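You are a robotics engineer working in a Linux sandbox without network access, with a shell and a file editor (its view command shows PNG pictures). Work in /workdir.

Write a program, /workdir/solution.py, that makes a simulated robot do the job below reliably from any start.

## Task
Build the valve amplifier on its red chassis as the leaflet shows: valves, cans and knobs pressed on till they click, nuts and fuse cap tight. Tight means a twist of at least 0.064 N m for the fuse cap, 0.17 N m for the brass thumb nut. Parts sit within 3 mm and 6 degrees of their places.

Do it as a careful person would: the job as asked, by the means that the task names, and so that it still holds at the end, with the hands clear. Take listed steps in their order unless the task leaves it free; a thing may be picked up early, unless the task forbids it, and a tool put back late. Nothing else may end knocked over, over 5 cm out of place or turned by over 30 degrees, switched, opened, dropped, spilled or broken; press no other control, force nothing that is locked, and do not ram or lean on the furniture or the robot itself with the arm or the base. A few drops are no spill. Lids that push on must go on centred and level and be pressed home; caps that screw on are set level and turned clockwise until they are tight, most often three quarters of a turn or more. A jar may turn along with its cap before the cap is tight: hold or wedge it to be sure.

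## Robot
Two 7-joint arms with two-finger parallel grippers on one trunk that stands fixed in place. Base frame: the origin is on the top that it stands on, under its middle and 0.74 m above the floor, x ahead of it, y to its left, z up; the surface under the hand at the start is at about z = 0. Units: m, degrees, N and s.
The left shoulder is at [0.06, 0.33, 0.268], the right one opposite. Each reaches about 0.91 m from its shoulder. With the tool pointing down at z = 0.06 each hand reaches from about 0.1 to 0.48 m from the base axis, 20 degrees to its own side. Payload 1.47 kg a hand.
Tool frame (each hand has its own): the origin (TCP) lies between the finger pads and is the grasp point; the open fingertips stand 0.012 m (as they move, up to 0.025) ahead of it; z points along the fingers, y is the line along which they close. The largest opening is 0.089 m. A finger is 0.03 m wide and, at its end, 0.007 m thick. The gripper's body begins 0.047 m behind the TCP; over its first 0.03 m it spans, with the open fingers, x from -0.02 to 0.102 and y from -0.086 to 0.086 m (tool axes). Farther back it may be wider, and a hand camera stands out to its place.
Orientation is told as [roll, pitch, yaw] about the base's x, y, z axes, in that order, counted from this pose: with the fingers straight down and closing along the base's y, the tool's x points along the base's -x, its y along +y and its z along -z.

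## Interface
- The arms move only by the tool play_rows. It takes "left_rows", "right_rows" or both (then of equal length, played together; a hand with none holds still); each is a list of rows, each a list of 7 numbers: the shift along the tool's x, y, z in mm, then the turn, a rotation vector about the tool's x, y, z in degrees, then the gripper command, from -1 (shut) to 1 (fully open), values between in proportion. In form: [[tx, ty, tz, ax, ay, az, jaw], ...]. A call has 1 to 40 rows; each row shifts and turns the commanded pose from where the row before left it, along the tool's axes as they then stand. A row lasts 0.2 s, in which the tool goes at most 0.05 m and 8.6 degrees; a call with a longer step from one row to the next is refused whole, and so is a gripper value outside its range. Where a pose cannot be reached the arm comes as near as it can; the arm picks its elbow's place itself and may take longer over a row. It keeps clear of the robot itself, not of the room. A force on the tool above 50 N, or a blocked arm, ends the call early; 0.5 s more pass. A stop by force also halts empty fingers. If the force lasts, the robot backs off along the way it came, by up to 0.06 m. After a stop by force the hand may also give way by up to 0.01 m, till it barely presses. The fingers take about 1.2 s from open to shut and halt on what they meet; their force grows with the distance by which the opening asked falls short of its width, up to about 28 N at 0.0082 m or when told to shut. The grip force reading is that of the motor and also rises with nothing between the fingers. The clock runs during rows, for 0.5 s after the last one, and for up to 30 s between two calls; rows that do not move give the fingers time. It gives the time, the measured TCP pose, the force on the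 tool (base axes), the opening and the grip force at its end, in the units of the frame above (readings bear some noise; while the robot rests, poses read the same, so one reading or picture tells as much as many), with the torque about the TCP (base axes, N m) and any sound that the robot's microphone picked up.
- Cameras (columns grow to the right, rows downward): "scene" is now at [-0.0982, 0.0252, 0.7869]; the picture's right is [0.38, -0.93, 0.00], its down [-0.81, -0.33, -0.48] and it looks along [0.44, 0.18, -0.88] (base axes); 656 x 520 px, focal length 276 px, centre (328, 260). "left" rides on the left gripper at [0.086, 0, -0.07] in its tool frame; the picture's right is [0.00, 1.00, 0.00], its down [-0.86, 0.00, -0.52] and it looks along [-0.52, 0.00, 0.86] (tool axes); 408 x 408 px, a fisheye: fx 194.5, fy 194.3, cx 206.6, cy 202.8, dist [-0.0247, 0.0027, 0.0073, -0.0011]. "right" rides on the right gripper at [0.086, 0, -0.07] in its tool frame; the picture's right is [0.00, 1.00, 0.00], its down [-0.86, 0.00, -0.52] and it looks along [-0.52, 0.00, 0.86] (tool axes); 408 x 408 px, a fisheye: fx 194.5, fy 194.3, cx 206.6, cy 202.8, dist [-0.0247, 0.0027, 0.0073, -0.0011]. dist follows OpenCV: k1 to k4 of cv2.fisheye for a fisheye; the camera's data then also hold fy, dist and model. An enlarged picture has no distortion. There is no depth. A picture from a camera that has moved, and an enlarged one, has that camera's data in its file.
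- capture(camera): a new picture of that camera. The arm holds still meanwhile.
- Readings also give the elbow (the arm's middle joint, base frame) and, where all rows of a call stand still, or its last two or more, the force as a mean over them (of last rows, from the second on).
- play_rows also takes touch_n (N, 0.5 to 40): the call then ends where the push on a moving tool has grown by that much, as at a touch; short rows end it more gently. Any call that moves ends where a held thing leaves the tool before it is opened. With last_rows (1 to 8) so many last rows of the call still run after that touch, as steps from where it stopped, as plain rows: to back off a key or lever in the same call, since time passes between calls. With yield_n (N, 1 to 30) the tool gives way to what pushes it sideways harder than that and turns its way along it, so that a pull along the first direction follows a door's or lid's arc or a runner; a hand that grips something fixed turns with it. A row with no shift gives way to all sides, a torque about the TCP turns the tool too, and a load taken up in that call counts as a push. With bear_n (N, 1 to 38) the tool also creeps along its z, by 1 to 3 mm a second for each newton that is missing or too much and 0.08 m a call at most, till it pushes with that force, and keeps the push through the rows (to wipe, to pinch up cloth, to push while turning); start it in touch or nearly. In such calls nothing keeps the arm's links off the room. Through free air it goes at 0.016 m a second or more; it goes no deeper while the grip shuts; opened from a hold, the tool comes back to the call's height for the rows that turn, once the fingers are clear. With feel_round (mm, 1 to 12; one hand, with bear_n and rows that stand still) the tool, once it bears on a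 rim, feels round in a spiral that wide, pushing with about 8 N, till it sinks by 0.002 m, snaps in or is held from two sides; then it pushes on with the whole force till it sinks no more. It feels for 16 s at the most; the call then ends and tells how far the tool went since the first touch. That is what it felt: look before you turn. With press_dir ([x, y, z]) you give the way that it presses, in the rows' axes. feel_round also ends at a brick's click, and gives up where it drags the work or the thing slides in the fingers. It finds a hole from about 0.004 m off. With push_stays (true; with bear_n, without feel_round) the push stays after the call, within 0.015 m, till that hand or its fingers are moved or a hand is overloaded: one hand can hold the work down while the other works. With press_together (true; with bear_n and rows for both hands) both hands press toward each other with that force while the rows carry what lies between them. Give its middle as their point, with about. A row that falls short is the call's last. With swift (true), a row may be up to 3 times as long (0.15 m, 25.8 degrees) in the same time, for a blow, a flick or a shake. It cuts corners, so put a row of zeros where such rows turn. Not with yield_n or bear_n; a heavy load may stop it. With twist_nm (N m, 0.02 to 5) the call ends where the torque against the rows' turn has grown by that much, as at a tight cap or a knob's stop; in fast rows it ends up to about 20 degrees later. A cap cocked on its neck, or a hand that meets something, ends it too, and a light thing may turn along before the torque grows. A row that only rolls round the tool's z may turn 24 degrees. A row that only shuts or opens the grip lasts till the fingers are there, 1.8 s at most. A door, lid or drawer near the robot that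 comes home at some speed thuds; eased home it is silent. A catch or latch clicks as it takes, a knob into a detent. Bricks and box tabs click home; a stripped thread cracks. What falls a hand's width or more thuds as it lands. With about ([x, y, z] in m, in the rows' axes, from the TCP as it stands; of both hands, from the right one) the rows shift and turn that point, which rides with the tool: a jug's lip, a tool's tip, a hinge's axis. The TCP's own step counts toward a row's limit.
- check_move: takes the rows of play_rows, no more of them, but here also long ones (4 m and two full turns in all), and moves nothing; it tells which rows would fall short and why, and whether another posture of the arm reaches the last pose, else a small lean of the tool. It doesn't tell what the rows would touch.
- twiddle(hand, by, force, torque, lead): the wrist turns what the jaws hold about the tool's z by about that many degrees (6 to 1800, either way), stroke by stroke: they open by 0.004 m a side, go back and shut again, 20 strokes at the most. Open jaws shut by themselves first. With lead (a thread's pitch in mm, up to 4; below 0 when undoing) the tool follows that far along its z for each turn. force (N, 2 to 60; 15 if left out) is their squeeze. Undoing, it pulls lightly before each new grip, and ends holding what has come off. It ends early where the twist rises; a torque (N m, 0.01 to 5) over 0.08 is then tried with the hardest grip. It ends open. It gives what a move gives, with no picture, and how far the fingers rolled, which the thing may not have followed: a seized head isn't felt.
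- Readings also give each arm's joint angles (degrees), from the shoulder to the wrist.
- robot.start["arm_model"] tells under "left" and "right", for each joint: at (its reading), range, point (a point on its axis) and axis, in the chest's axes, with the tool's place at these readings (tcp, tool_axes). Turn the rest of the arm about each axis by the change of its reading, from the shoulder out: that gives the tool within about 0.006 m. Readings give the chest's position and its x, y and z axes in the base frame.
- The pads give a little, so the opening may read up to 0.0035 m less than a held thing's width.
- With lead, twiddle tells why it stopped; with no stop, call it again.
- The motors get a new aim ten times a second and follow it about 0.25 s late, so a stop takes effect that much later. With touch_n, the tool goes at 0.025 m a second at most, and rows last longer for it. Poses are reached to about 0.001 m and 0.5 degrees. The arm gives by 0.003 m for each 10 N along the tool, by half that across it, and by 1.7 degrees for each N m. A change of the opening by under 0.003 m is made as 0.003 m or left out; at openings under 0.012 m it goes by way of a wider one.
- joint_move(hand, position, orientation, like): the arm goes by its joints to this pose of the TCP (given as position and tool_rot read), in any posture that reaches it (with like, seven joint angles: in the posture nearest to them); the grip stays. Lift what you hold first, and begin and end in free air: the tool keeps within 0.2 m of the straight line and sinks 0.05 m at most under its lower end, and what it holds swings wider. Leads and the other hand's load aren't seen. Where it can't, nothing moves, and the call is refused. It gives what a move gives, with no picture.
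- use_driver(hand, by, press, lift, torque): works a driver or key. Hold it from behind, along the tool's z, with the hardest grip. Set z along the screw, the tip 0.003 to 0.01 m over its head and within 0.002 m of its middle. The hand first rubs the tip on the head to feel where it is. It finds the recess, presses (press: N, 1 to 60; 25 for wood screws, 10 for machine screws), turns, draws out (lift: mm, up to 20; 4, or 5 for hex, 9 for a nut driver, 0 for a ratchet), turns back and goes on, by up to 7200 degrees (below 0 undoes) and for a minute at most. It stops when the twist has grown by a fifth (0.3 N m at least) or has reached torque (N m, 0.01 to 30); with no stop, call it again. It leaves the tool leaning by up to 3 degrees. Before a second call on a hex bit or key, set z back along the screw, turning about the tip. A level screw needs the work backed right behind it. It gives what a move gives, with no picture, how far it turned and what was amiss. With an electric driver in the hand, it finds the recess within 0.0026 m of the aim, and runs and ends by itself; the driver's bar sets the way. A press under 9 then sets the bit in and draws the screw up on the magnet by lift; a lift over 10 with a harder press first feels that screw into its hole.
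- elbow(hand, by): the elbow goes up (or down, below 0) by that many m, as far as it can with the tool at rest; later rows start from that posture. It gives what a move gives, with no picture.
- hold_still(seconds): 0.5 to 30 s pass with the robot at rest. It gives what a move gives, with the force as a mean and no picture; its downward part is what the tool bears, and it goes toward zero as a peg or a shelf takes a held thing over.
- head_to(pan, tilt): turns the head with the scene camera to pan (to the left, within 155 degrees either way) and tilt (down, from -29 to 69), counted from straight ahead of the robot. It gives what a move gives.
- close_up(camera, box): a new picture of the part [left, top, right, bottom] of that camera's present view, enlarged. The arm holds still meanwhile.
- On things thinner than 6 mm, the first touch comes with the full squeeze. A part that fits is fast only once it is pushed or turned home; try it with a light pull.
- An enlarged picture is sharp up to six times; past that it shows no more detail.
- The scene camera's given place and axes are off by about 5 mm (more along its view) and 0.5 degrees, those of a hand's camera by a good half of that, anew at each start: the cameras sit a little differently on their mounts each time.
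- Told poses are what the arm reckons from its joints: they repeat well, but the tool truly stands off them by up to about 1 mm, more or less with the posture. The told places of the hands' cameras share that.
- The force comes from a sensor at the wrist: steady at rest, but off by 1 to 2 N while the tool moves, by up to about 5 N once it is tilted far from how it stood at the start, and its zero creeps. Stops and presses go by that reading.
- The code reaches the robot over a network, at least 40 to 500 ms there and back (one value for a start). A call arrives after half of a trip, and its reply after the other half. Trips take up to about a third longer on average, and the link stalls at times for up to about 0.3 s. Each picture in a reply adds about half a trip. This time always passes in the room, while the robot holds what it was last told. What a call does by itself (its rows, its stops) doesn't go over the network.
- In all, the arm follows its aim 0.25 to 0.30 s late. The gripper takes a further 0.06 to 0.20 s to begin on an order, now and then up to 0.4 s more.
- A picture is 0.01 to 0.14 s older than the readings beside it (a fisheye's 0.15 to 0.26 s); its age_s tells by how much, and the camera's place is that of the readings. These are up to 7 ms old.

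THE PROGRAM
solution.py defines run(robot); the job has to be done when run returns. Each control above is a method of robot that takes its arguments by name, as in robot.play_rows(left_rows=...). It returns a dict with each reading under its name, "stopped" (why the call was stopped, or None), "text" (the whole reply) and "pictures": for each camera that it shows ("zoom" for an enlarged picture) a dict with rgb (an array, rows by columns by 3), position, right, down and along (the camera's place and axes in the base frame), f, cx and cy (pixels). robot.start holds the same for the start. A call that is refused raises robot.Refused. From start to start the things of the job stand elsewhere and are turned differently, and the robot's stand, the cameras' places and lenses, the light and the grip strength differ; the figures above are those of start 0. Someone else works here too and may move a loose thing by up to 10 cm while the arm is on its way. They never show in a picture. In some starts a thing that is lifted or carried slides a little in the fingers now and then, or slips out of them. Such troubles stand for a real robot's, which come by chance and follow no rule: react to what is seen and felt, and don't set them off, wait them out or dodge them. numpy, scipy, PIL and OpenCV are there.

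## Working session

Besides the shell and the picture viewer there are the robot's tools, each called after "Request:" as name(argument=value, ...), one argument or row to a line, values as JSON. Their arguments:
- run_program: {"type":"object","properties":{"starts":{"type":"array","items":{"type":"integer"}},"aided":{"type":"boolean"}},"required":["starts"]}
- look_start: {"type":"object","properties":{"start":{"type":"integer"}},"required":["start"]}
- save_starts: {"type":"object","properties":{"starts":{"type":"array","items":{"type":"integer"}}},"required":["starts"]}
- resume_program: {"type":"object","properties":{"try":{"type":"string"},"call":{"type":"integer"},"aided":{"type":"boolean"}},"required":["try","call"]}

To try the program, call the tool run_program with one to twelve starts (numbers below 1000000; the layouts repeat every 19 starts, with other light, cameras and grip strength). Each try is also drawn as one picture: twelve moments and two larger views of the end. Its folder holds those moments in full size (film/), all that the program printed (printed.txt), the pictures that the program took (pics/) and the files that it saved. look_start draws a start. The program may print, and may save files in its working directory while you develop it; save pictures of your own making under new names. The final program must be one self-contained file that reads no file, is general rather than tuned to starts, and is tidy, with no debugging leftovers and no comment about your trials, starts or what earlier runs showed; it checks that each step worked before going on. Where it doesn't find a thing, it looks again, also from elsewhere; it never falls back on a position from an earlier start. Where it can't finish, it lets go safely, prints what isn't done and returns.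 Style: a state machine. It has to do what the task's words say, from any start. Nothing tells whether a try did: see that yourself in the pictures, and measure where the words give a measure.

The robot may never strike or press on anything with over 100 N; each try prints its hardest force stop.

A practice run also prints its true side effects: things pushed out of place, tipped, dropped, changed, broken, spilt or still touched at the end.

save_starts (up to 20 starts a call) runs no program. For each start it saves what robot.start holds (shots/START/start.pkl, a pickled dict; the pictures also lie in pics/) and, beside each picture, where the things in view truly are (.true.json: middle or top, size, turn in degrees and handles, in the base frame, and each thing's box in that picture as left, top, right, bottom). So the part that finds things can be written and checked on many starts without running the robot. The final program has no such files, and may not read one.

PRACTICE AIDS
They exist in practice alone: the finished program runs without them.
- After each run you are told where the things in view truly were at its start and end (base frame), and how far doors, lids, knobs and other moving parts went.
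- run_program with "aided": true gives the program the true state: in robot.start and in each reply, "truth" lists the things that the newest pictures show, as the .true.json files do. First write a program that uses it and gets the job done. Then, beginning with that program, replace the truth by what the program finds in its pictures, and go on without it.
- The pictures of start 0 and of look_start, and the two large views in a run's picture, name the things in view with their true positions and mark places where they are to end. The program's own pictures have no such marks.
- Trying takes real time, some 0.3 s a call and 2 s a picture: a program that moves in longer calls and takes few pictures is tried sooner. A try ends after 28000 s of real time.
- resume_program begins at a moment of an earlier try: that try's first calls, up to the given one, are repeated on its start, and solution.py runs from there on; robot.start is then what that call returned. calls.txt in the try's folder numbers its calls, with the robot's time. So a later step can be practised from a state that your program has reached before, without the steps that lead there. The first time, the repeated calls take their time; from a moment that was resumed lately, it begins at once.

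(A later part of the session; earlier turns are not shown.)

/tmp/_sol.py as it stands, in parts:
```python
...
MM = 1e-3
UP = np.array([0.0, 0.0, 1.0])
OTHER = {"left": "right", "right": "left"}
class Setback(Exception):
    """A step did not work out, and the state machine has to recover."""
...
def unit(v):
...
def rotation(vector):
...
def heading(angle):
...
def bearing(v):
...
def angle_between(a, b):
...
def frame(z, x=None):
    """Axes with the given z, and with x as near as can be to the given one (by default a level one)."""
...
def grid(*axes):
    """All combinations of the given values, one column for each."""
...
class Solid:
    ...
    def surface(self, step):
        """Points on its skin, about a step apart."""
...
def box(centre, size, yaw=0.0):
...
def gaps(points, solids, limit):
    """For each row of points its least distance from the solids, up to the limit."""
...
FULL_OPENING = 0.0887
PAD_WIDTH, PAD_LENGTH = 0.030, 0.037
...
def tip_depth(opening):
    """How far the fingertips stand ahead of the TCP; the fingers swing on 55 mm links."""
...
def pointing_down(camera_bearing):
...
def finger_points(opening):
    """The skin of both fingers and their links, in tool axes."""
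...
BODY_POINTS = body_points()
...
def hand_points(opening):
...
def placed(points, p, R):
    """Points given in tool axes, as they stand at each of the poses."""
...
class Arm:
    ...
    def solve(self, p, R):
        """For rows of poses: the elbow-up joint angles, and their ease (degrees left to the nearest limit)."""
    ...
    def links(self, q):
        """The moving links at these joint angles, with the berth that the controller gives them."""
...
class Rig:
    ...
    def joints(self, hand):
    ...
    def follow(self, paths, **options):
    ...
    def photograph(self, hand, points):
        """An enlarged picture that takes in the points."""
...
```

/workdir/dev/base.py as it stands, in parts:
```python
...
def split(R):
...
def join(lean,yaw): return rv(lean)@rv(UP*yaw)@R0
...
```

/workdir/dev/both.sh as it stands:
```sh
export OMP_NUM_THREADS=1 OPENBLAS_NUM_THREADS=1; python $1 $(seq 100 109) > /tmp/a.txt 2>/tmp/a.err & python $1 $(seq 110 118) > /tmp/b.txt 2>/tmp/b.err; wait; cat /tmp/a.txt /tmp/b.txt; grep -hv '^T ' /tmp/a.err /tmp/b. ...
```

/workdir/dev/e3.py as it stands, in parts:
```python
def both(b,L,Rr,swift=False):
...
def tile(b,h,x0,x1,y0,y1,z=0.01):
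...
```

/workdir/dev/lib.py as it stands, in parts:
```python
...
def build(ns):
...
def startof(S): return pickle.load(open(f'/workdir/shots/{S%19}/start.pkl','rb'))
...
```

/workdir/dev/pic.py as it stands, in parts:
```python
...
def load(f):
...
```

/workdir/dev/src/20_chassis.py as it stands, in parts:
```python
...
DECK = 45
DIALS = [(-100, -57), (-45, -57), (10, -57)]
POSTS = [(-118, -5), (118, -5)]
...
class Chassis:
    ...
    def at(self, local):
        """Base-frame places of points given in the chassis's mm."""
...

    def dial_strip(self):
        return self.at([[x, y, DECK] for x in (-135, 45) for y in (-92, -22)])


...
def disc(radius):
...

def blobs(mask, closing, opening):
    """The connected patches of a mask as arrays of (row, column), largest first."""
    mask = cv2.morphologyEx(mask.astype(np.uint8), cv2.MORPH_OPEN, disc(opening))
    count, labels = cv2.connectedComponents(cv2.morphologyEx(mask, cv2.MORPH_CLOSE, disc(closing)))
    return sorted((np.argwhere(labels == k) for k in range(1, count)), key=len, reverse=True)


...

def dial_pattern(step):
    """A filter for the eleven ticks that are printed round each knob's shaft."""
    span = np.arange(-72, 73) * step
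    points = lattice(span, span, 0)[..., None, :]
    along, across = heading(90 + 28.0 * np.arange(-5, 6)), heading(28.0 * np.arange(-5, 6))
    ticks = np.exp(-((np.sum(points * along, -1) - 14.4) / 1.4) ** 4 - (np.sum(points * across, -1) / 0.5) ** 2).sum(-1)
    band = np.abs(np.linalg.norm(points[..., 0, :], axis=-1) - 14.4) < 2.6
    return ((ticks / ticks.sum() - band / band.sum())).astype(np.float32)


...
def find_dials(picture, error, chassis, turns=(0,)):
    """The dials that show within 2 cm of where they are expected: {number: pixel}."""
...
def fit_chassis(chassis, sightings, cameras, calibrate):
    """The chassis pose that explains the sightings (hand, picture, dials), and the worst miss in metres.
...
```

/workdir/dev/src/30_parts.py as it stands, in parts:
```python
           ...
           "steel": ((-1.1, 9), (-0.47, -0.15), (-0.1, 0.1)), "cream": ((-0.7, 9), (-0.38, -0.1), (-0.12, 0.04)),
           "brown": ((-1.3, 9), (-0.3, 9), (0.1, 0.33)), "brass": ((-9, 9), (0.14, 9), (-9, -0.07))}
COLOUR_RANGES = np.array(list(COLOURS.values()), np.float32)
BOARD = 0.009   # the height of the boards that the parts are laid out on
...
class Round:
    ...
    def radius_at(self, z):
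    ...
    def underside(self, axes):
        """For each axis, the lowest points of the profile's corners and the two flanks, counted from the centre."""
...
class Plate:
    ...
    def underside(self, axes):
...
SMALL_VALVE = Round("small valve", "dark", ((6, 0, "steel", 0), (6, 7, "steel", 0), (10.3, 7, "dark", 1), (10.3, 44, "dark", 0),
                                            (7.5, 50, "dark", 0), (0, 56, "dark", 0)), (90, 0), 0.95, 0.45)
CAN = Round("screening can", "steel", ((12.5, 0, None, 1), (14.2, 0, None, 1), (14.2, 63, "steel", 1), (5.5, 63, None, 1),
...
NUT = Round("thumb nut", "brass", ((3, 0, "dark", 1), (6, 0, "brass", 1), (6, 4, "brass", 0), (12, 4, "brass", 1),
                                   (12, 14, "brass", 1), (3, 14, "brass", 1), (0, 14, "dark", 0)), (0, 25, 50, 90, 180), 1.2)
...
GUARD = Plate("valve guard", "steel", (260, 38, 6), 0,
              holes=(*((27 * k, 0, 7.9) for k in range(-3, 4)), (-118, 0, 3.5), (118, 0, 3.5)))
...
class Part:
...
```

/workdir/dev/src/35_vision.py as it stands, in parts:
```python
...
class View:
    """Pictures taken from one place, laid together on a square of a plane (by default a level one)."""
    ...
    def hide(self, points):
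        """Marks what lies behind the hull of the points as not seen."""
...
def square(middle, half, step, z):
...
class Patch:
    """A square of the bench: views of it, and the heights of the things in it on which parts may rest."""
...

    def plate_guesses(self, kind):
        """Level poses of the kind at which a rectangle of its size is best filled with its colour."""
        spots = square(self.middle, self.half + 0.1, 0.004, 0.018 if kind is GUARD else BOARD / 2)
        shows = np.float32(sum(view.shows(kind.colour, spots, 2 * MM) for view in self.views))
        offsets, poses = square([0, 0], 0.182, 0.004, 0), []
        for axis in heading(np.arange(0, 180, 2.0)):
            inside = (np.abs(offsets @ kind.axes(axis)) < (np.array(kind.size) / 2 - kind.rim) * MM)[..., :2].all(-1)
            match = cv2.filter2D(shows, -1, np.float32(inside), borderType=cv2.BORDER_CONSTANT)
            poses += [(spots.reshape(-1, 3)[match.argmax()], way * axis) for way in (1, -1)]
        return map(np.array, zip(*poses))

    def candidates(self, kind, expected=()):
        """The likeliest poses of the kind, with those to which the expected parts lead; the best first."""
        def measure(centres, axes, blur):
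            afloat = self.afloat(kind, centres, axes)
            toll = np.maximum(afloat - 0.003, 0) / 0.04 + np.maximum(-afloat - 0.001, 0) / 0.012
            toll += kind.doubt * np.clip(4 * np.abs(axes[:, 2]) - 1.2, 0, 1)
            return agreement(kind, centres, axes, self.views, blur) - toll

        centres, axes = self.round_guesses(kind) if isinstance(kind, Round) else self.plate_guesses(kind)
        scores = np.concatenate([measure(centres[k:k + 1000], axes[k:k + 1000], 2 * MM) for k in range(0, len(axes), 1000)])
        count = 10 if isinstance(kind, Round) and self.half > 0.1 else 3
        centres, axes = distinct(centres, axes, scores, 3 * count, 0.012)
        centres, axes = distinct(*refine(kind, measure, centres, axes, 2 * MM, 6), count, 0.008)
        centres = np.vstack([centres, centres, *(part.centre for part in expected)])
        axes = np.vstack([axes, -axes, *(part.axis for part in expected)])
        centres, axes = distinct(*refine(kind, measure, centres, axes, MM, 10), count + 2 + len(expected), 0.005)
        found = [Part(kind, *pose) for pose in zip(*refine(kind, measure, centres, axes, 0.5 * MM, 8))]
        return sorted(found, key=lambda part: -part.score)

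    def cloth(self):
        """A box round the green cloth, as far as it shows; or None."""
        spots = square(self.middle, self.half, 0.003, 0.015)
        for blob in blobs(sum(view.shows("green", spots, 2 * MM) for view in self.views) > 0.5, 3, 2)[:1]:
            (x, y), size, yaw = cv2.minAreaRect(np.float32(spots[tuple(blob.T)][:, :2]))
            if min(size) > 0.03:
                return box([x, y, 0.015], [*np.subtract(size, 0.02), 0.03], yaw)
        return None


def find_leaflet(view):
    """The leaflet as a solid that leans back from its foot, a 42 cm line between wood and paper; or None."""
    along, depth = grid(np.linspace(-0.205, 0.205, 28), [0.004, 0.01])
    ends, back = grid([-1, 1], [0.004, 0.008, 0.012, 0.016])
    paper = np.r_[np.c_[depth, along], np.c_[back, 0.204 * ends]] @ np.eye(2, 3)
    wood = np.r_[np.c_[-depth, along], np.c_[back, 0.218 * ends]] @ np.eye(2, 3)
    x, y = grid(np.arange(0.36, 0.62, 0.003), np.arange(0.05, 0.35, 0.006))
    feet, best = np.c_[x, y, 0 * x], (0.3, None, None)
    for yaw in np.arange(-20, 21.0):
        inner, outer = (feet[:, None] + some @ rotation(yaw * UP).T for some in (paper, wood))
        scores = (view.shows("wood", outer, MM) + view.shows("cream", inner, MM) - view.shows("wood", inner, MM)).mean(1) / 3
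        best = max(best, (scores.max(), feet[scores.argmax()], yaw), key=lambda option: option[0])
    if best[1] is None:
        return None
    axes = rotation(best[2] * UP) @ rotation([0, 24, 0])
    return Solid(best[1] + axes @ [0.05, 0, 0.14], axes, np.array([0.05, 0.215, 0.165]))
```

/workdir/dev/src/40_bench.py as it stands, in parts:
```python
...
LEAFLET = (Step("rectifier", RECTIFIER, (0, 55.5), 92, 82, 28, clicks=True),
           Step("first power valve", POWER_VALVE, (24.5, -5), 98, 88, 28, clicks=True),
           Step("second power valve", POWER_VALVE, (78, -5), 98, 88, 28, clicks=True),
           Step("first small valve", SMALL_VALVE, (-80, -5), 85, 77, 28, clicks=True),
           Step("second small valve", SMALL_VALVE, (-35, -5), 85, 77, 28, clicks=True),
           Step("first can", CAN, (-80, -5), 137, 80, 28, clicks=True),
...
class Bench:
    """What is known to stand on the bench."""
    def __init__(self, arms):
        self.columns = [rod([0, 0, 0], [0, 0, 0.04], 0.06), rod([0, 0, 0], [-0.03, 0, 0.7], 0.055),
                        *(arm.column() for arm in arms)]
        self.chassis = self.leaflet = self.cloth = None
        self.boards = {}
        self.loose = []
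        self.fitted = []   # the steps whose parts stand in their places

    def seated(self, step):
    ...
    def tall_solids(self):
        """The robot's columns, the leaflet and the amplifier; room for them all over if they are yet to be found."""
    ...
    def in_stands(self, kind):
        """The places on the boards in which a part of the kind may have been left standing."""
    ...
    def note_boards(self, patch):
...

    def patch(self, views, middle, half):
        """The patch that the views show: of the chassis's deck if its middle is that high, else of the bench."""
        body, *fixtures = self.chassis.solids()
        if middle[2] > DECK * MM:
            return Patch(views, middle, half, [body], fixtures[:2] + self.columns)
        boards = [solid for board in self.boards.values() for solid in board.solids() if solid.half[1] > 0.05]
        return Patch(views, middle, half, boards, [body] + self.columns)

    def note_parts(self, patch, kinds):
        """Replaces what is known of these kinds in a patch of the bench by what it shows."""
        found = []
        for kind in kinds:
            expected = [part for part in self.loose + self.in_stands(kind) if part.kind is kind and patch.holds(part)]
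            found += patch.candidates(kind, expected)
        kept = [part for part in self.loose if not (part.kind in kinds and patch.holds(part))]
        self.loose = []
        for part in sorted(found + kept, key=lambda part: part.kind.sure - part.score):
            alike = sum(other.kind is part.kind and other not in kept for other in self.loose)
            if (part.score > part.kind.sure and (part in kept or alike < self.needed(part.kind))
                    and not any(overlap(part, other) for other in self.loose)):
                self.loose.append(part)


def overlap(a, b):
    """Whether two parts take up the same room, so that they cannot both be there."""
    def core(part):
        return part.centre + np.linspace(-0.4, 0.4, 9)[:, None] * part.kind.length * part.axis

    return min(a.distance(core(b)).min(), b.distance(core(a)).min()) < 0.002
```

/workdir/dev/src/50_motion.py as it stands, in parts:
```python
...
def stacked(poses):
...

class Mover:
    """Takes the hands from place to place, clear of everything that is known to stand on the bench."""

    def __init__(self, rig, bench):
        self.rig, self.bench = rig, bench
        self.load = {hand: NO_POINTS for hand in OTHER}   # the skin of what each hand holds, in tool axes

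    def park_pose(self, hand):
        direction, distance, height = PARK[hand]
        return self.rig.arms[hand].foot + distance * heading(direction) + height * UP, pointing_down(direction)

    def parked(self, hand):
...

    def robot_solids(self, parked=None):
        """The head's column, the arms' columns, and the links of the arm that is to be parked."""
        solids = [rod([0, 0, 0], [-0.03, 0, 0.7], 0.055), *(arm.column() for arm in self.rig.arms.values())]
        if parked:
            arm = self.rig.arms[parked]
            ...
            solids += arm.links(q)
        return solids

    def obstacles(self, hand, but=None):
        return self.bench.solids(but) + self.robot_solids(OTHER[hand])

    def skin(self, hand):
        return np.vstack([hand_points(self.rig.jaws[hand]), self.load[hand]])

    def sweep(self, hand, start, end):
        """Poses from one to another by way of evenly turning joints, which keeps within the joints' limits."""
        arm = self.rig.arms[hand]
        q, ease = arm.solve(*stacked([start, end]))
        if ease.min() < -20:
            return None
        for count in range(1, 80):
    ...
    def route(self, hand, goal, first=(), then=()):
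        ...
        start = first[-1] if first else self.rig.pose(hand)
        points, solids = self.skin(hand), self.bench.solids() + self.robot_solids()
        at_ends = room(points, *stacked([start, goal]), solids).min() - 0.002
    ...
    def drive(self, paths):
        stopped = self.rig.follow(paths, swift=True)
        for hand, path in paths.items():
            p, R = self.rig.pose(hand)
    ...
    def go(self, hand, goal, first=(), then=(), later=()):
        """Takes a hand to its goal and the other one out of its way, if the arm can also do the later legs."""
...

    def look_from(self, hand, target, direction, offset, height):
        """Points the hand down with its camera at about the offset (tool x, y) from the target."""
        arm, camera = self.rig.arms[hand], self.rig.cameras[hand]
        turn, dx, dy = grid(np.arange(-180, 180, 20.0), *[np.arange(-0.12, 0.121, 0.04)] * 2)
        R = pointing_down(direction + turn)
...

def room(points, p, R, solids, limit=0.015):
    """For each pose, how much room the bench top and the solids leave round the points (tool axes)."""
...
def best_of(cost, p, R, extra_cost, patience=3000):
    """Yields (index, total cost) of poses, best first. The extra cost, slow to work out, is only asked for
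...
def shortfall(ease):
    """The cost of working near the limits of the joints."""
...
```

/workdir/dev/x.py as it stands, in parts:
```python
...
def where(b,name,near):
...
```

```bash
cd /workdir/dev
python - <<'E'
s=open('src/30_parts.py').read()
s=s.replace("(90, 0), 0.95, 0.45)","(90, 0), 0.88, 0.5)")
s=s.replace('''"brown": ((-1.3, 9), (-0.3, 9), (0.1, 0.33)), "brass": ((-9, 9), (0.14, 9), (-9, -0.07))}''','''"brown": ((-1.3, 9), (-0.3, 9), (0.1, 0.33)), "brass": ((-9, 9), (0.14, 9), (-9, -0.07)),
           "red": ((-9, 9), (-9, 9), (0.25, 9))}''')
open('src/30_parts.py','w').write(s)

s=open('src/20_chassis.py').read()
a=s.index("def blobs("); b=s.index("def dial_pattern")
s=s[:a]+s[b:]
open('src/20_chassis.py','w').write(s)

s=open('src/35_vision.py').read()
a=s.index("    def plate_guesses"); b=s.index("    def candidates")
s=s[:a]+'''    def rectangles(self, colour, length, width, z):
        """For each heading the place where such a rectangle is best filled with the colour; the best first."""
        spots = square(self.middle, self.half + 0.1, 0.004, z)
        shows = np.float32(sum(view.shows(colour, spots, 2 * MM) for view in self.views))
        offsets, found = square([0, 0], 0.182, 0.004, 0), []
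        for yaw in np.arange(0, 180, 2.0):
            inside = (np.abs(offsets @ rotation(yaw * UP)) < [length / 2, width / 2, 1]).all(-1)
            match = cv2.filter2D(shows, -1, np.float32(inside / inside.sum()), borderType=cv2.BORDER_CONSTANT)
            found += [(match.max(), spots.reshape(-1, 3)[match.argmax()], yaw + turn) for turn in (0, 180)]
        return sorted(found, key=lambda option: -option[0])

    def plate_guesses(self, kind):
        length, width = (np.array(kind.size[:2]) - 2 * kind.rim) * MM
        _, centres, yaws = zip(*self.rectangles(kind.colour, length, width, 0.018 if kind is GUARD else BOARD / 2))
        return np.array(centres), heading(np.array(yaws))

'''+s[b:]
a=s.index("        for blob in blobs("); b=s.index("def find_leaflet")
s=s[:a]+'''        green = np.uint8(sum(view.shows("green", spots, 2 * MM) for view in self.views) > 0.5)
        labels = cv2.connectedComponents(cv2.morphologyEx(green, cv2.MORPH_OPEN, disc(2)))[1]
        sizes = np.bincount(labels.ravel(), labels.ravel() > 0)
        if sizes.max() < 150:
            return None
        (x, y), size, yaw = cv2.minAreaRect(np.float32(spots[labels == sizes.argmax()][:, :2]))
        return box([x, y, 0.015], [*np.subtract(size, 0.015), 0.03], yaw)


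'''+s[b:]
open('src/35_vision.py','w').write(s)

s=open('src/50_motion.py').read()
a=s.index("    def robot_solids"); b=s.index("    def sweep")
s=s[:a]+'''    def obstacles(self, hand, but=None):
        """What stands on the bench, and the other arm as it stands when it is parked."""
        other = OTHER[hand]
        arm = self.rig.arms[other]
        q = self.rig.joints(other) if self.parked(other) else arm.solve(*stacked([self.park_pose(other)]))[0][0]
        return self.bench.solids(but) + arm.links(q)

    def skin(self, hand):
        return np.vstack([hand_points(max(self.rig.jaws[hand], self.rig.opening(hand))), self.load[hand]])

'''+s[b:]
s=s.replace("self.bench.solids() + self.robot_solids()","self.bench.solids()")
a=s.index("    def look_from"); b=s.index("def room(")
s=s[:a]+'''    def look_at(self, hand, marks, azimuth, slant, distance, facing=None):
        """Points the hand down where its camera sees the marks from about this side, slant and distance."""
        arm, camera, (here, now) = self.rig.arms[hand], self.rig.cameras[hand], self.rig.pose(hand)
        facing = bearing(now[:, 0]) if facing is None else facing
        swing, steep, far, turn = grid(np.arange(-60, 61, 20.0), [1, 0.6, 0.2], [1, 1.25, 1.6], np.arange(-180, 180, 20.0))
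        slants = np.radians(slant * steep)[:, None]
        eyes = marks.mean(0) + distance * far[:, None] * (np.sin(slants) * heading(azimuth + swing) + np.cos(slants) * UP)
        R = pointing_down(facing + turn)
        p = eyes - R @ camera.place
        points, solids, rays = self.skin(hand), self.obstacles(hand), unit((marks - eyes[:, None]) @ R)
        behind_hand = cKDTree(unit(points - camera.place)).query(rays)[0] < 0.05
        lost = (behind_hand | (angle_between(rays, camera.axes[:, 2]) > 56)).mean(1)
        cost = (np.abs(swing) / 50 + 2 * (1 - steep) + 2 * (far - 1) + np.abs(turn) / 200 + 4 * lost
                + shortfall(arm.solve(p, R)[1]))

        def hindrance(rows):
            sight = np.linspace(marks, eyes[rows, None], 40, axis=2)[:, :, 3:]
            blocked = gaps(sight.reshape(-1, 37, 3), solids, 0.001).reshape(len(rows), -1) < 0
            return 4 * blocked.mean(1) + np.where(room(points, p[rows], R[rows], solids, 0.03) > 0.02, 0, np.inf)

        if not any(self.go(hand, (p[i], R[i])) for i, _ in itertools.islice(best_of(cost, p, R, hindrance), 12)):
            raise Setback("found nowhere to look from")


'''+s[b:]
s=s.replace("self.rig.cameras[hand], self.rig.pose(hand)\n        facing = bearing(now[:, 0]) if facing is None else facing","self.rig.cameras[hand]\n        facing = bearing(self.rig.pose(hand)[1][:, 0]) if facing is None else facing").replace("arm, camera, (here, now) =","arm, camera =")
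s=s.replace('''        stopped = self.rig.follow(paths, swift=True)
''','''        stopped = self.rig.follow(paths, swift=True)
''')
s=s.replace('''

class Mover:''','''

def lifted(pose, by):
    return pose[0] + by * UP, pose[1]


class Mover:''')
open('src/50_motion.py','w').write(s)
E
cat > src/55_eyes.py <<'E'
# ---------------------------------------------------------------------------------------------- looking round

SIDES = (np.array([0.25, -0.12, 0]), np.array([0.29, 0.5, 0]))
MIDDLE = np.array([0.28, 0.22, 0])
OUTSKIRTS = (np.array([0.25, -0.45, 0]), np.array([0.28, 0.8, 0]), np.array([0.1, 0.0, 0]))


def corners(middle, half):
    return middle + half * np.array([[-1, -1, 0], [-1, 1, 0], [1, -1, 0], [1, 1, 0]])


def nearer_hand(point):
    return "left" if point[1] > 0.17 else "right"


class Eyes:
    """Keeps the picture of the bench up to date by looking at it with the hand cameras."""

    def __init__(self, rig, bench, mover):
        self.rig, self.bench, self.mover = rig, bench, mover

    def view(self, hand, middle, half, on_deck=False):
        """A view of a level square, less what the robot, the leaflet and the amplifier hide of it."""
        rig, bench = self.rig, self.bench
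        tiles = corners(middle, half / 2) if half > 0.15 else [middle]
        pictures = [rig.photograph(hand, corners(tile, half / np.sqrt(len(tiles)) + 0.005)) for tile in tiles]
        view = View(pictures, rig.cameras[hand], middle, half, np.clip(half / 200, 0.0003, 0.0007))
        for points in (*np.split(finger_points(rig.opening(hand)), 2), BODY_POINTS[BODY_POINTS[:, 0] < 0.04]):
            view.hide(placed(points, *rig.pose(hand)))
        arms = rig.arms[hand].links(rig.joints(hand))[:2] + rig.arms[OTHER[hand]].links(rig.joints(OTHER[hand]))
        for solid in bench.tall_solids() + [replace(link, half=link.half * [0.8, 0.8, 1]) for link in arms]:
            points = solid.surface(0.02)
            view.hide(points if solid is bench.leaflet else points[points[:, 2] > (DECK + (1 if on_deck else -1)) * MM])
        return view

    def views(self, middle, half, azimuth, slant, distance, on_deck=False):
        """Two views of a level square from opposite sides."""
        hand, views = nearer_hand(middle), []
        marks = np.vstack([middle, corners(middle, 0.6 * half)])
        if (self.rig.pose(hand)[0] - middle) @ heading(azimuth) < 0:
            azimuth += 180
        for side in (azimuth, azimuth + 180):
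            self.mover.look_at(hand, marks, side, slant, distance, side if half > 0.15 else None)
            views.append(self.view(hand, middle, half, on_deck))
        if half > 0.15:
            self.rig.cameras[hand].wood = np.mean([view.wood for view in views], 0)
        return views

    def survey(self, middle, half, kinds, azimuth=0, on_deck=False):
        """Finds the parts of these kinds on a square of the bench, or of the chassis's deck."""
        views = self.views(middle, half, azimuth, 16 if half > 0.15 else 24, max(2 * half, 0.27), on_deck)
        if half > 0.15 and not on_deck:
            self.bench.note_boards(Patch(views, middle, half))
        self.bench.note_parts(self.bench.patch(views, middle, half, on_deck), kinds)

    def inspect(self, part):
        """A close look at both ends of a part. Gives the part as it is seen then, or None if it is not there."""
        half, on_deck = part.kind.length / 2 + 0.025, self.bench.on_deck(part.centre)
        across_arm = bearing(part.centre - self.rig.arms[nearer_hand(part.centre)].foot) + 90
        azimuth = bearing(part.axis) if abs(part.axis[2]) < 0.8 and part.kind is not GUARD else across_arm
        views = self.views(part.centre, min(half, 0.15), azimuth, 28, max(0.22, 2 * half), on_deck)
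        patch = self.bench.patch(views, part.centre, half, on_deck)
        return self.bench.note_again(part, patch.candidates(part.kind, [part]))

    def find_chassis(self):
        """Looks for the red chassis from high up, and for the leaflet behind it; its dials tell how it is turned."""
        rig, bench = self.rig, self.bench
        bench.chassis = None
        for middle, azimuth in itertools.product((MIDDLE, *SIDES), (180, 90)):
            hand = "left" if middle[1] > 0.3 else "right"
            self.mover.look_at(hand, corners(middle, 0.1), azimuth, 15, 0.475, azimuth)
            ahead = middle + [0.05, 0, 0]
            view = View([rig.photograph(hand, corners(ahead + 0.04 * UP, 0.21))], rig.cameras[hand], ahead, 0.36, 0.001)
            bench.leaflet = bench.leaflet or find_leaflet(view)
            if bench.leaflet:
                view.hide(bench.leaflet.surface(0.05))
            for _, (x, y, _), yaw in Patch([view], middle, 0.2).rectangles("red", 0.27, 0.17, DECK * MM)[:2]:
                guess = Chassis(x, y, yaw)
                sighting = self.sighting(hand, guess, np.arange(-6, 7, 2))
                if len(sighting[2]) >= 2:
                    chassis, miss = fit_chassis(guess, [sighting], rig.cameras, False)
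                    if miss < 0.002:
                        bench.chassis = chassis
                        return sighting
        raise Setback("the chassis was not found")

    def sighting(self, hand, chassis, turns=(0,)):
        picture = self.rig.photograph(hand, chassis.dial_strip())
        return hand, picture, find_dials(picture, self.rig.cameras[hand].error, chassis, turns)

    def dial_marks(self):
        return self.bench.chassis.at([(x, y + side, DECK) for x, y in DIALS for side in (-15, 15)])

    def calibrate(self, hand, sightings):
        """Sees the dials from three sides, which tells where the camera truly sits on the hand."""
        marks = self.dial_marks()
        outward = bearing(marks.mean(0) - self.rig.arms[hand].foot)
        for turn, slant, distance in ((-100, 5, 0.25), (0, 18, 0.33), (100, 5, 0.25)):
            self.mover.look_at(hand, marks, outward + turn, slant, distance, outward + turn)
            sightings.append(self.sighting(hand, self.bench.chassis))
        if sum(len(dials) for _, _, dials in sightings[-3:]) < 6:
            raise Setback("the dials did not show")
        self.bench.chassis, miss = fit_chassis(self.bench.chassis, sightings, self.rig.cameras, True)
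        if miss > 0.003:
            raise Setback("the chassis was moved while it was being measured")

    def check_chassis(self, hand):
        """Takes a new look at the dials, as the chassis stands loose."""
        bench = self.bench
        for _ in range(2):
            self.mover.look_at(hand, self.dial_marks(), bench.chassis.yaw - 90, 12, 0.26)
            sighting = self.sighting(hand, bench.chassis, (0, -2, 2))
            if len(sighting[2]) >= 2:
                seen, miss = fit_chassis(bench.chassis, [sighting], self.rig.cameras, False)
                if miss < 0.001:
                    bench.chassis = bench.chassis.updated(seen)
                    return
            self.find_chassis()
        raise Setback("the dials did not show")

    def check_hold(self, hand, hold):
        """How the part lies in the fingers now, as the hand's own camera sees it."""
        p, R = self.rig.pose(hand)
        part = hold.part(p, R)
        self.rig.photograph(hand, np.vstack([part.skin() + way * 0.012 for way in (R[:, 0], -R[:, 0], R[:, 2], -R[:, 2])]))
        return hold
E
cat > src/60_plan.py <<'E'
# ---------------------------------------------------------------------------------------------- planning

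TIP = tip_depth(0.025)
PAD_CORNERS = np.array([[x, 0, z] for x in (-PAD_WIDTH / 2, PAD_WIDTH / 2) for z in (TIP - PAD_LENGTH, TIP)])
RELEASE = 0.010                 # how much wider than a part the fingers open to let go of it
PASSING, PUTTING_DOWN = 1.5, 6  # the costs of these detours; one unit is a little less room or a poorer grip


@dataclass
class Hold:
    """How a part lies in the fingers, in tool axes. The fields may have a row for each of many holds."""
    kind: Round | Plate
    centre: np.ndarray
    axis: np.ndarray
    width: np.ndarray
    cost: np.ndarray

    def __getitem__(self, rows):
        return Hold(self.kind, *(np.asarray(values)[rows] for values in (self.centre, self.axis, self.width, self.cost)))

    def tool_pose(self, centre, axes):
        """The tool's pose that gives the part this centre and these axes."""
        R = axes @ np.swapaxes(frame(self.axis, np.cross([0, 1, 0], self.axis) + 1e-3 * UP), -1, -2)
        return centre - (R @ self.centre[..., None])[..., 0], R

    def part(self, p, R):
        return Part(self.kind, p + R @ self.centre, R @ self.axis)

    def skin(self):
        return Part(self.kind, self.centre, self.axis).skin(0.008)

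    def as_taken(self, part, p, R):
        """This hold, as it comes out when the fingers close on the part at this pose and square it up."""
        if abs(self.axis[1]) > 0.5:
            return replace(self, centre=(part.centre - p) @ R * [1, 0, 1])
        axis = unit(part.axis @ R * [1, 0, 1])
        return replace(self, centre=(part.centre - p) @ R * [1, 0, 1], axis=axis * np.sign(axis @ self.axis))

    def pad_span(self):
        """From where to where the pads reach along the part's axis."""
        along = np.sum((PAD_CORNERS - self.centre[..., None, :]) * self.axis[..., None, :], -1)
        return along.min(-1), along.max(-1)


@cache
def holds_of(kind):
    """The ways of holding a kind of part, each with a cost for how little of the pads it uses."""
    if kind is GUARD:
        x, depth = grid(np.arange(-0.04, 0.041, 0.02), np.array([0.005, 0.0035, 0.002]))
        centres = np.c_[x, 0 * x, tip_depth(2 * kind.radius) - depth]
        return Hold(kind, centres, np.tile([1.0, 0, 0], (len(x), 1)), 0 * x + 2 * kind.radius, 30 * np.abs(x) + 0.002 / depth)
    reach, step = kind.length / 2, np.clip(kind.length / 12, 0.0015, 0.005)
    angle, along, beside = grid(np.radians(np.arange(0, 360, 15)), np.arange(-reach - 0.012, reach + 0.012, step),
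                                np.arange(-4, 5) * 0.003)
    axes = np.c_[np.sin(angle), 0 * angle, -np.cos(angle)]
    centres = TIP * UP - along[:, None] * axes - beside[:, None] * np.cross([0, 1, 0], axes)
    heights = np.arange(0.25 * MM - reach, reach, 0.5 * MM)
    x, _, z = np.moveaxis(centres[:, None] + heights[:, None] * axes[:, None], -1, 0)
    inside = np.minimum(PAD_WIDTH / 2 - np.abs(x), np.minimum(TIP - z, z - TIP + PAD_LENGTH))
    radii = kind.radius_at(heights) * (inside > 0)
    widths = 2 * radii.max(1)
    touching = (inside > 0) & (radii > widths[:, None] / 2 - 0.6 * MM)
    margin, contact = (inside * touching).max(1) + 1e-9, touching.sum(1) * 0.5 * MM + 1e-9
    off_centre = (x * touching).sum(1) * 0.5 * MM / contact
    costs = 0.5 * (0.004 / margin) ** 2 + 0.5 * (0.005 / contact) ** 2 + 0.3 * (off_centre / 0.01) ** 2 + 3 * np.abs(centres[:, 0])
    rows = (widths > 1.7 * kind.radius) & (costs < 2.5) & (z.min(1) - kind.radius * np.abs(axes[:, 0]) > -0.034)
    x, depth = grid(np.arange(-3, 4) * 0.003, np.array([0.004, 0.007]))
    by_the_ends = (np.c_[x, 0 * x, tip_depth(kind.length) - depth], np.tile([0.0, 1, 0], (len(x), 1)), 0 * x + kind.length,
                   1 + 50 * np.abs(x) + 0.002 / depth)
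    return Hold(kind, *(np.concatenate([some[rows], more]) for some, more in zip((centres, axes, widths, costs), by_the_ends)))


def attitudes(part):
    """All the axes of a part that come to the same."""
    if part.kind is GUARD:
        return frame(np.array([part.axis, -part.axis]), UP)
    return frame(part.axis, UP + [1e-3, 0, 0]) @ rotation(np.arange(0, 360, 10.0)[:, None] * UP)


def crowding(gap, enough):
    return np.where(gap < 0.5 * MM, np.inf, 2 * np.maximum(0, 1 - gap / enough) ** 2)


def leaning(R, most=52):
    lean = angle_between(R[..., 2], -UP)
    return np.where(lean > most, np.inf, (lean / 45) ** 2)


class Planner:
    """Chooses hands, holds and poses for one step of the leaflet."""

    def __init__(self, rig, bench, mover, step):
        self.rig, self.bench, self.mover, self.step = rig, bench, mover, step
        self.holds = holds_of(step.kind)
        self.failed_picks = []
        self.fitting_costs = {hand: self.costs_of_fitting(hand) for hand in OTHER}

    def strain(self, hand, p, R, openings, solids):
        """The cost of coming straight down to each pose: joints near their limits, and little room round the hand."""
        cost = shortfall(self.rig.arms[hand].solve(p, R)[1])
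        flat = [solid for solid in solids if solid.half[1] > 0.05 and solid.half[2] < 0.01]
        others = [solid for solid in solids if not any(solid is one for one in flat)]
        for opening in np.unique(openings):
            rows = np.flatnonzero(np.isfinite(cost) & (openings == opening))
            points = np.vstack([hand_points(opening), finger_points(max(opening - RELEASE, 0))])
            gap = np.full(len(p), 0.006)
            cost[rows] += crowding(room(points, p[rows], R[rows], flat, 0.003), 0.003) / 2
            for lift in (0, 0.015, 0.035, 0.06):
                rows = rows[np.isfinite(cost[rows]) & (gap[rows] > 0.5 * MM)]
                gap[rows] = np.minimum(gap[rows], gaps(placed(points, p[rows] + lift * UP, R[rows]), others, 0.006))
            cost += crowding(gap, 0.006)
        return cost

    def fitting_options(self, hand, holds):
        """For each of the holds and each way round, the tool's pose with the part at its place, and the cost."""
        target = self.bench.seated(self.step)
        axes = attitudes(target)
        index, way = grid(np.arange(len(holds.cost)), np.arange(len(axes)))
        p, R = holds[index].tool_pose(target.centre, axes[way])
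        cost = leaning(R) * (3 if self.step.clicks else 1)
        rows = np.flatnonzero(np.isfinite(cost))
        cost[rows] += self.strain(hand, p[rows], R[rows], holds.width[index[rows]] + RELEASE, self.mover.obstacles(hand))
        return p, R, cost

    def costs_of_fitting(self, hand):
        """The cost of fitting the part from each hold; only those that are square to the pads are gone into."""
        holds = self.holds
        beside = np.abs(np.cross(holds.centre - TIP * UP, holds.axis)[:, 1])
        upright = holds.axis[:, 2] < -0.99
        likely = np.where(upright, np.isin(np.rint(beside / MM), (0, 6)), (beside < 0.004) & (holds.axis[:, 2] < -0.7))
        rows = np.flatnonzero(likely & (holds.cost < 1.5) | (holds.kind is GUARD))
        costs = np.full(len(holds.cost), np.inf)
        costs[rows] = self.fitting_options(hand, holds[rows])[2].reshape(len(rows), -1).min(1)
        return costs

    def rule_out(self, hand, hold):
        """Remembers that the hand could not get to the place with a hold at this angle."""
        self.fitting_costs[hand][angle_between(self.holds.axis, hold.axis) < 8] = np.inf

    def fittings(self, hand, hold):
        """The poses in which the hand could fit the part as it holds it, the best first."""
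        p, R, cost = self.fitting_options(hand, hold[None])
        cost += angle_between(R[:, :, 0], self.rig.pose(hand)[1][:, 0]) / 1500
        return [(p[i], R[i]) for i, _ in itertools.islice(best_of(cost, p, R, lambda rows: 0), 8)]

    def passing_costs(self, hand, holds):
        """For each of the hand's holds and each of the other hand's, the cost of passing the part on and fitting it."""
        space = self.holds.pad_span()[0] - holds.pad_span()[1][:, None]
        cost = self.holds.cost + self.fitting_costs[OTHER[hand]] + np.clip(0.006 - space, 0, None) * 60
        awkward = PASSING + 0.4 * (holds.axis[:, :1] > 0.5)
        return np.where((space > 0) & (holds.axis[:, 2:] > -0.15) & (np.abs(holds.axis[:, 1:2]) < 0.5), cost + awkward, np.inf)

    def picks(self, part):
        """Yields ways to pick the part up, as (hand, hold, opening, pose), the best with what follows first."""
        holds, axes = self.holds, attitudes(part)
        index, way = grid(np.arange(len(holds.cost)), np.arange(len(axes)))
        p, R = holds[index].tool_pose(part.centre, axes[way])
        rows = np.isfinite(leaning(R)) & (placed(PAD_CORNERS, p, R)[..., 2].min(1) > -0.01)
        index, p, R = index[rows], p[rows], R[rows]
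        _, first, alike = np.unique(R.round(3).reshape(-1, 9) + 0, axis=0, return_index=True, return_inverse=True)
        cost = holds.cost[index] + 0.7 * leaning(R)
        for tried_p, tried_R in self.failed_picks:
            cost += 1.5 * ((np.linalg.norm(p - tried_p, axis=1) < 0.01) & (np.abs(np.abs(R) - np.abs(tried_R)).max((1, 2)) < 0.3))
        options = []
        for hand, arm in self.rig.arms.items():
            onward = np.minimum(self.fitting_costs[hand], self.passing_costs(hand, holds).min(1, initial=PUTTING_DOWN))
            in_reach = arm.solve(np.tile(part.centre, (len(first), 1)), R[first])[1][alike] > -10
            for play, toll in ((0.016, 0), (0.008, 0.3)):
                options.append((np.full(len(p), hand), np.minimum(holds.width[index] + play, FULL_OPENING), index, p, R,
                                np.where(in_reach, cost + onward[index] + toll, np.inf)))
        hands, openings, index, p, R, cost = map(np.concatenate, zip(*options))
        solids = {hand: self.mover.obstacles(hand, part) for hand in OTHER}

        def strain(rows):
            extra = np.zeros(len(rows))
            for hand in np.unique(hands[rows]):
                own = rows[hands[rows] == hand]
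                extra[hands[rows] == hand] = self.strain(hand, p[own], R[own], openings[own], solids[hand])
            return extra

        for i, _ in best_of(cost, p, R, strain, 8000):
            yield str(hands[i]), holds[index[i]], openings[i], (p[i], R[i])

    def handovers(self, hand, hold):
        """Yields the other hand's hold and both hands' poses for passing the part on in the air, the best first."""
        costs = self.passing_costs(hand, hold[None])[0]
        if costs.min() > PUTTING_DOWN:
            return
        taker, other = self.holds[costs.argmin()], OTHER[hand]
        points = {hand: hand_points(hold.width + RELEASE), other: hand_points(taker.width + 0.024)}
        own = cKDTree(placed(points[hand], *hold.tool_pose(np.zeros(3), np.eye(3))))
        turns = [turn for turn in (90, 270, 0, 180) if own.query(
            placed(points[other], *taker.tool_pose(np.zeros(3), rotation(turn * UP)))[np.abs(points[other][:, 2]) > 0.026])[0].min() > 0.008]
        y, swing, rise, roll, turn = grid([-0.06, 0.03], [-30, 0, 30], [0, 20, 45, 70], np.arange(0, 360, 15.0), turns)
        toward = heading(np.sign(self.rig.arms[other].foot[1]) * 90 + swing)
        axis = toward * np.cos(np.radians(rise))[:, None] + UP * np.sin(np.radians(rise))[:, None]
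        axes = frame(axis) @ rotation(roll[:, None] * UP)
        centres = np.c_[np.interp(rise, [0, 45], [0.35, 0.31]), y, 0.25 + 0 * y]
        poses = {hand: hold.tool_pose(centres, axes), other: taker.tool_pose(centres, axes @ rotation(turn[:, None] * UP))}
        cost = 0.5 * (turn % 180 == 0) + np.abs(swing) / 150 + sum(0.2 * leaning(R, 100) for _, R in poses.values())
        solids = self.bench.solids()

        def strain(rows):
            return sum(shortfall(self.rig.arms[who].solve(p[rows], R[rows])[1] / 2)
                       + crowding(room(points[who], p[rows], R[rows], solids, 0.03) - 0.01, 0.02) for who, (p, R) in poses.items())

        for i, _ in best_of(cost, *poses[hand], strain):
            yield taker, {who: (p[i], R[i]) for who, (p, R) in poses.items()}

    def resting_places(self, hand, hold):
        """Yields poses in which to set the part down on the bare bench, where both hands can get at it if may be."""
        kind, solids = hold.kind, self.mover.obstacles(hand)
        x, y = grid(np.arange(0.08, 0.5, 0.02), np.arange(-0.3, 0.7, 0.02))
        spots = np.c_[x, y, 0 * x + 0.004]
        free = gaps(spots[:, None], solids, 0.3) - np.hypot(kind.length / 2, kind.radius)
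        worth = np.where(free > 0.015, np.minimum(free, 0.05) * 40, -np.inf)
        for who, arm in self.rig.arms.items():
            worth -= np.minimum(shortfall(arm.solve(spots, pointing_down(bearing(spots - arm.foot) + 180))[1] / 2), 3 + 9 * (who == hand))
        rests = [(UP, 0), (-UP, 2)] * (kind is not GUARD) + [(heading(way), 1) for way in np.arange(0, 360, 45.0)]
        options = []
        for spot, (axis, toll) in itertools.product(np.argsort(-worth)[:40:4], rests):
            centre = spots[spot] * [1, 1, 0] - kind.underside(axis[None])[..., 2].min() * UP
            p, R = hold.tool_pose(centre, attitudes(Part(kind, centre, axis)))
            options.append((p, R, toll - worth[spot] + leaning(R, 60)))
        p, R, cost = map(np.concatenate, zip(*options))
        openings = np.full(len(p), min(hold.width + RELEASE, FULL_OPENING))
        for i, _ in best_of(cost, p, R, lambda rows: self.strain(hand, p[rows] + 0.002 * UP, R[rows], openings[rows], solids)):
            yield p[i], R[i]

    def strokes(self):
        """Yields (hand, first pose, angle) of the longest turns that a hand can give the screwed part, the best first."""
        part = self.bench.seated(self.step)
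        depth = part.kind.length / 2 - min(0.6 * part.kind.length, 0.016)
        bearings = np.arange(0, -720, -5.0)
        R = pointing_down(bearings)
        p = np.tile(part.centre + (depth + TIP) * UP, (len(R), 1))
        options = []
        for hand in OTHER:
            strain = self.strain(hand, p, R, np.full(len(p), 2 * part.kind.radius + RELEASE), self.mover.obstacles(hand))
            for first, count in itertools.product(range(72), (4, 6, 8, 10, 12, 16, 20, 24, 30, 36, 44, 52, 60)):
                options.append((strain[first:first + count + 1].max() + 6 / np.sqrt(count), hand, first, count))
        tried = []
        for cost, hand, first, count in sorted(options):
            if np.isfinite(cost) and not any(hand == who and (start - first) % 72 + span <= count for who, start, span in tried):
                tried.append((hand, first, count))
                yield hand, (p[first], R[first]), 5.0 * count
E
python - <<'E'
s=open('/workdir/dev/src/40_bench.py').read()
s=s.replace('''    def patch(self, views, middle, half):
        """The patch that the views show: of the chassis's deck if its middle is that high, else of the bench."""
        body, *fixtures = self.chassis.solids()
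        if middle[2] > DECK * MM:''','''    def on_deck(self, point):
        return self.chassis.solids()[0].distance(point * [1, 1, 0] + 0.02 * UP) < 0

    def patch(self, views, middle, half, on_deck=False):
        body, *fixtures = self.chassis.solids()
        if on_deck:''')
s=s.replace('''        kept = [part for part in self.loose if not (part.kind in kinds and patch.holds(part))]
''','''        found = [part for part in found if not any(part.kind is other.kind and overlap(part, other) for other in self.mistaken)]
        kept = [part for part in self.loose if not (part.kind in kinds and patch.holds(part))]
''')
s=s.replace("        self.fitted = [] ","        self.mistaken = []   # parts that a close look did not bear out\n        self.fitted = []   ")
s=s.replace('''

def overlap(''','''
    def note_again(self, part, found):
        """Replaces a part by the best of those that a close look found near it, and gives that; or None."""
        self.loose = [other for other in self.loose if other is not part]
        for seen in found:
            if seen.score > seen.kind.sure and (overlap(seen, part) or not any(overlap(seen, other) for other in self.loose)):
                self.loose.append(seen)
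                return seen
        self.mistaken.append(part)
        return None


def overlap(''')
open('/workdir/dev/src/40_bench.py','w').write(s)
s=open('/workdir/dev/src/20_chassis.py').read()
s=s.replace('''    def dial_strip(self):''','''    def updated(self, seen):
        """The pose after a new sighting: halfway to it if it differs no more than sightings do."""
        posts = [(*post, DECK) for post in POSTS]
        if np.linalg.norm(seen.at(posts) - self.at(posts), axis=1).max() > 0.002:
            return seen
        return Chassis((self.x + seen.x) / 2, (self.y + seen.y) / 2, (self.yaw + seen.yaw) / 2)

    def dial_strip(self):''')
open('/workdir/dev/src/20_chassis.py','w').write(s)
E
cat >> lib.py <<'E'
class FakeRobot:
    class Refused(Exception): pass
    def __init__(s,S): s.start=startof(S)
def world(S,ns):
    rig=ns['Rig'](FakeRobot(S)); b=ns['Bench'](rig.arms.values()); d=pickle.load(open(f'/workdir/dev/bench{S}.pkl','rb'))
    K={k.name:k for k in ns.values() if isinstance(k,(ns['Round'],ns['Plate']))}; P=ns['Part']
    b.chassis=ns['Chassis'](*d['chassis']); b.leaflet=ns['Solid'](**d['leaflet']); b.cloth=d['cloth'] and ns['Solid'](**d['cloth'])
    b.boards={K[n]:P(K[n],c,a) for n,c,a in d['boards']}; b.loose=[P(K[n],c,a,s) for n,c,a,s in d['loose']]+b.in_stands(ns['FUSE'])
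    return rig,b,ns['Mover'](rig,b)
E
cat > p1.py <<'E'
from lib import *
build(globals()); G=globals()
cv2.setNumThreads(1)
np.set_printoptions(precision=1,suppress=True,linewidth=200)
def hs(h): return 'end' if abs(h.axis[1])>.5 else f'phi{np.degrees(np.arctan2(h.axis[0],-h.axis[2])):.0f} pads[{h.pad_span()[0]*1e3:.0f},{h.pad_span()[1]*1e3:.0f}] c{h.cost:.1f}'
V=os.environ.get('V')
for S in map(int,sys.argv[1:]):
    rig,b,mv=world(S,G); T=time.time()
    for st in LEAFLET:
        t0=time.time(); pl=Planner(rig,b,mv,st); t1=time.time()
        part=max((p for p in b.loose if p.kind is st.kind),key=lambda p:p.score)
        if abs(part.axis[2])>.975: part.axis=UP*np.sign(part.axis[2])
        o=f'{S} {st.name:18s} {part.centre*1e3} t{angle_between(part.axis,UP):.0f} fit[{pl.fitting_costs["left"].min():.1f},{pl.fitting_costs["right"].min():.1f}]'; flag=False
        for rep in range(3):
            g=next(pl.picks(part),None)
            if g is None: o+=' NO PICK'; flag=True; b.loose.remove(part); break
            hand,hold,op,pose=g; sc=pl.strain(hand,pose[0][None],pose[1][None],np.array([op]),mv.obstacles(hand,part))[0]; b.loose.remove(part)
            o+=f' | {hand[0].upper()} {hs(hold)} lean{angle_between(pose[1][:,2],-UP):.0f} play{(op-hold.width)*1e3:.0f} s{sc:.1f}'; flag|=sc>1
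            f=pl.fittings(hand,hold)
            if f: o+=' FIT'; flag|=hold.axis[2]>-.99 and st.kind is not GUARD; break
            h=next(pl.handovers(hand,hold),None)
            if h: 
                o+=f' PASS {hs(h[0])} '+' '.join(f'{w[0]}:{angle_between(R[:,2],-UP):.0f}/{rig.arms[w].solve(p[None],R[None])[1][0]:.0f}' for w,(p,R) in h[1].items())+f' y.y={abs(h[1]["left"][1][:,1]@h[1]["right"][1][:,1]):.0f}'; flag|=h[0].axis[2]>-.99; break
            r=next(pl.resting_places(hand,hold),None); flag=True
            if r is None: o+=' NO REST'; break
            part=hold.part(*r); b.loose.append(part); o+=f' PUT {part.centre*1e3}'
        if st.twist:
            k=next(pl.strokes(),None); o+=f' stroke {k and (k[0],k[2])}'; flag|=k is None or k[2]<(60 if st.kind is NUT else 30)
        b.fitted.append(st)
        if V or flag: print(o,f'{t1-t0:.1f}+{time.time()-t1:.1f}s',flush=True)
    print(S,f'total {time.time()-T:.0f}s')
E
V=1 python p1.py 100
```

```text
100 rectifier          [ 292.1 -123.5   22.8] t90 fit[0.0,0.0] | L phi-105 pads[-42,-3] c0.5 lean18 play16 s0.4 PASS phi0 pads[7,44] c0.1 l:60/27 r:45/24 y.y=0 11.7+1.4s
100 first power valve  [305.4   8.9  52.3] t0 fit[0.0,0.0] | R phi0 pads[-9,28] c0.0 lean0 play16 s0.0 FIT 12.4+0.3s
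100 second power valve [304.9 -70.8  52.8] t0 fit[0.0,0.0] | L phi0 pads[1,38] c0.1 lean0 play16 s0.0 FIT 11.1+0.3s
100 first small valve  [317.4 460.   20.1] t90 fit[0.3,0.0] | L phi-90 pads[-22,8] c0.1 lean0 play16 s1.2 PASS phi0 pads[11,48] c0.6 l:45/28 r:45/24 y.y=0 12.3+1.9s
100 second small valve [398.  407.4  20. ] t93 fit[0.1,0.0] | L phi-90 pads[-36,-6] c0.4 lean3 play16 s0.0 PASS phi0 pads[2,39] c0.1 l:45/28 r:45/24 y.y=0 17.6+0.2s
100 first can          [323.2 579.6  22.9] t90 fit[0.1,0.0] | L phi-90 pads[-19,11] c0.1 lean0 play16 s0.0 PASS phi0 pads[21,58] c0.2 l:45/28 r:45/25 y.y=0 16.5+0.3s
100 second can         [283.1 381.   14. ] t91 fit[0.1,0.0] NO PICK 20.3+5.1s
100 guard              [375.  -72.1  18.7] t91 fit[0.0,0.0] | L phi90 pads[-15,15] c0.4 lean1 play16 s0.0 FIT 0.1+0.2s
100 first nut          [  78.4 -127.4    6.8] t0 fit[0.0,0.0] | L phi0 pads[-4,33] c0.2 lean0 play16 s0.0 FIT stroke ('left', 260.0) 11.9+0.7s
100 second nut         [ 253.9 -201.1   16.2] t0 fit[0.0,0.0] | L phi0 pads[-4,33] c0.2 lean0 play16 s0.0 FIT stroke ('right', 300.0) 15.0+0.8s
100 fuse               [230.1   8.6  25. ] t0 fit[0.0,0.0] | R phi0 pads[4,41] c0.1 lean0 play16 s0.0 FIT 29.4+0.3s
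100 fuse cap           [252.8 -74.2  19.9] t88 fit[0.0,0.0] | L phi-90 pads[-32,-2] c0.5 lean2 play16 s0.0 PASS phi0 pads[4,41] c0.1 l:45/29 r:45/24 y.y=0 stroke ('right', 20.0) 28.8+0.9s
100 gain knob          [221.  502.4  20. ] t0 fit[3.8,inf] | L phi-45 pads[-10,37] c0.4 lean45 play16 s0.4 FIT 20.9+0.4s
100 tone knob          [233.  395.2  19.4] t0 fit[3.6,inf] | L phi-45 pads[-8,39] c0.7 lean45 play16 s0.1 FIT 27.3+0.4s
100 volume knob        [178.8 599.6  13.9] t30 fit[2.0,0.0] | L phi-30 pads[-8,39] c0.3 lean0 play16 s0.0 FIT 30.6+0.4s
100 total 279s
```

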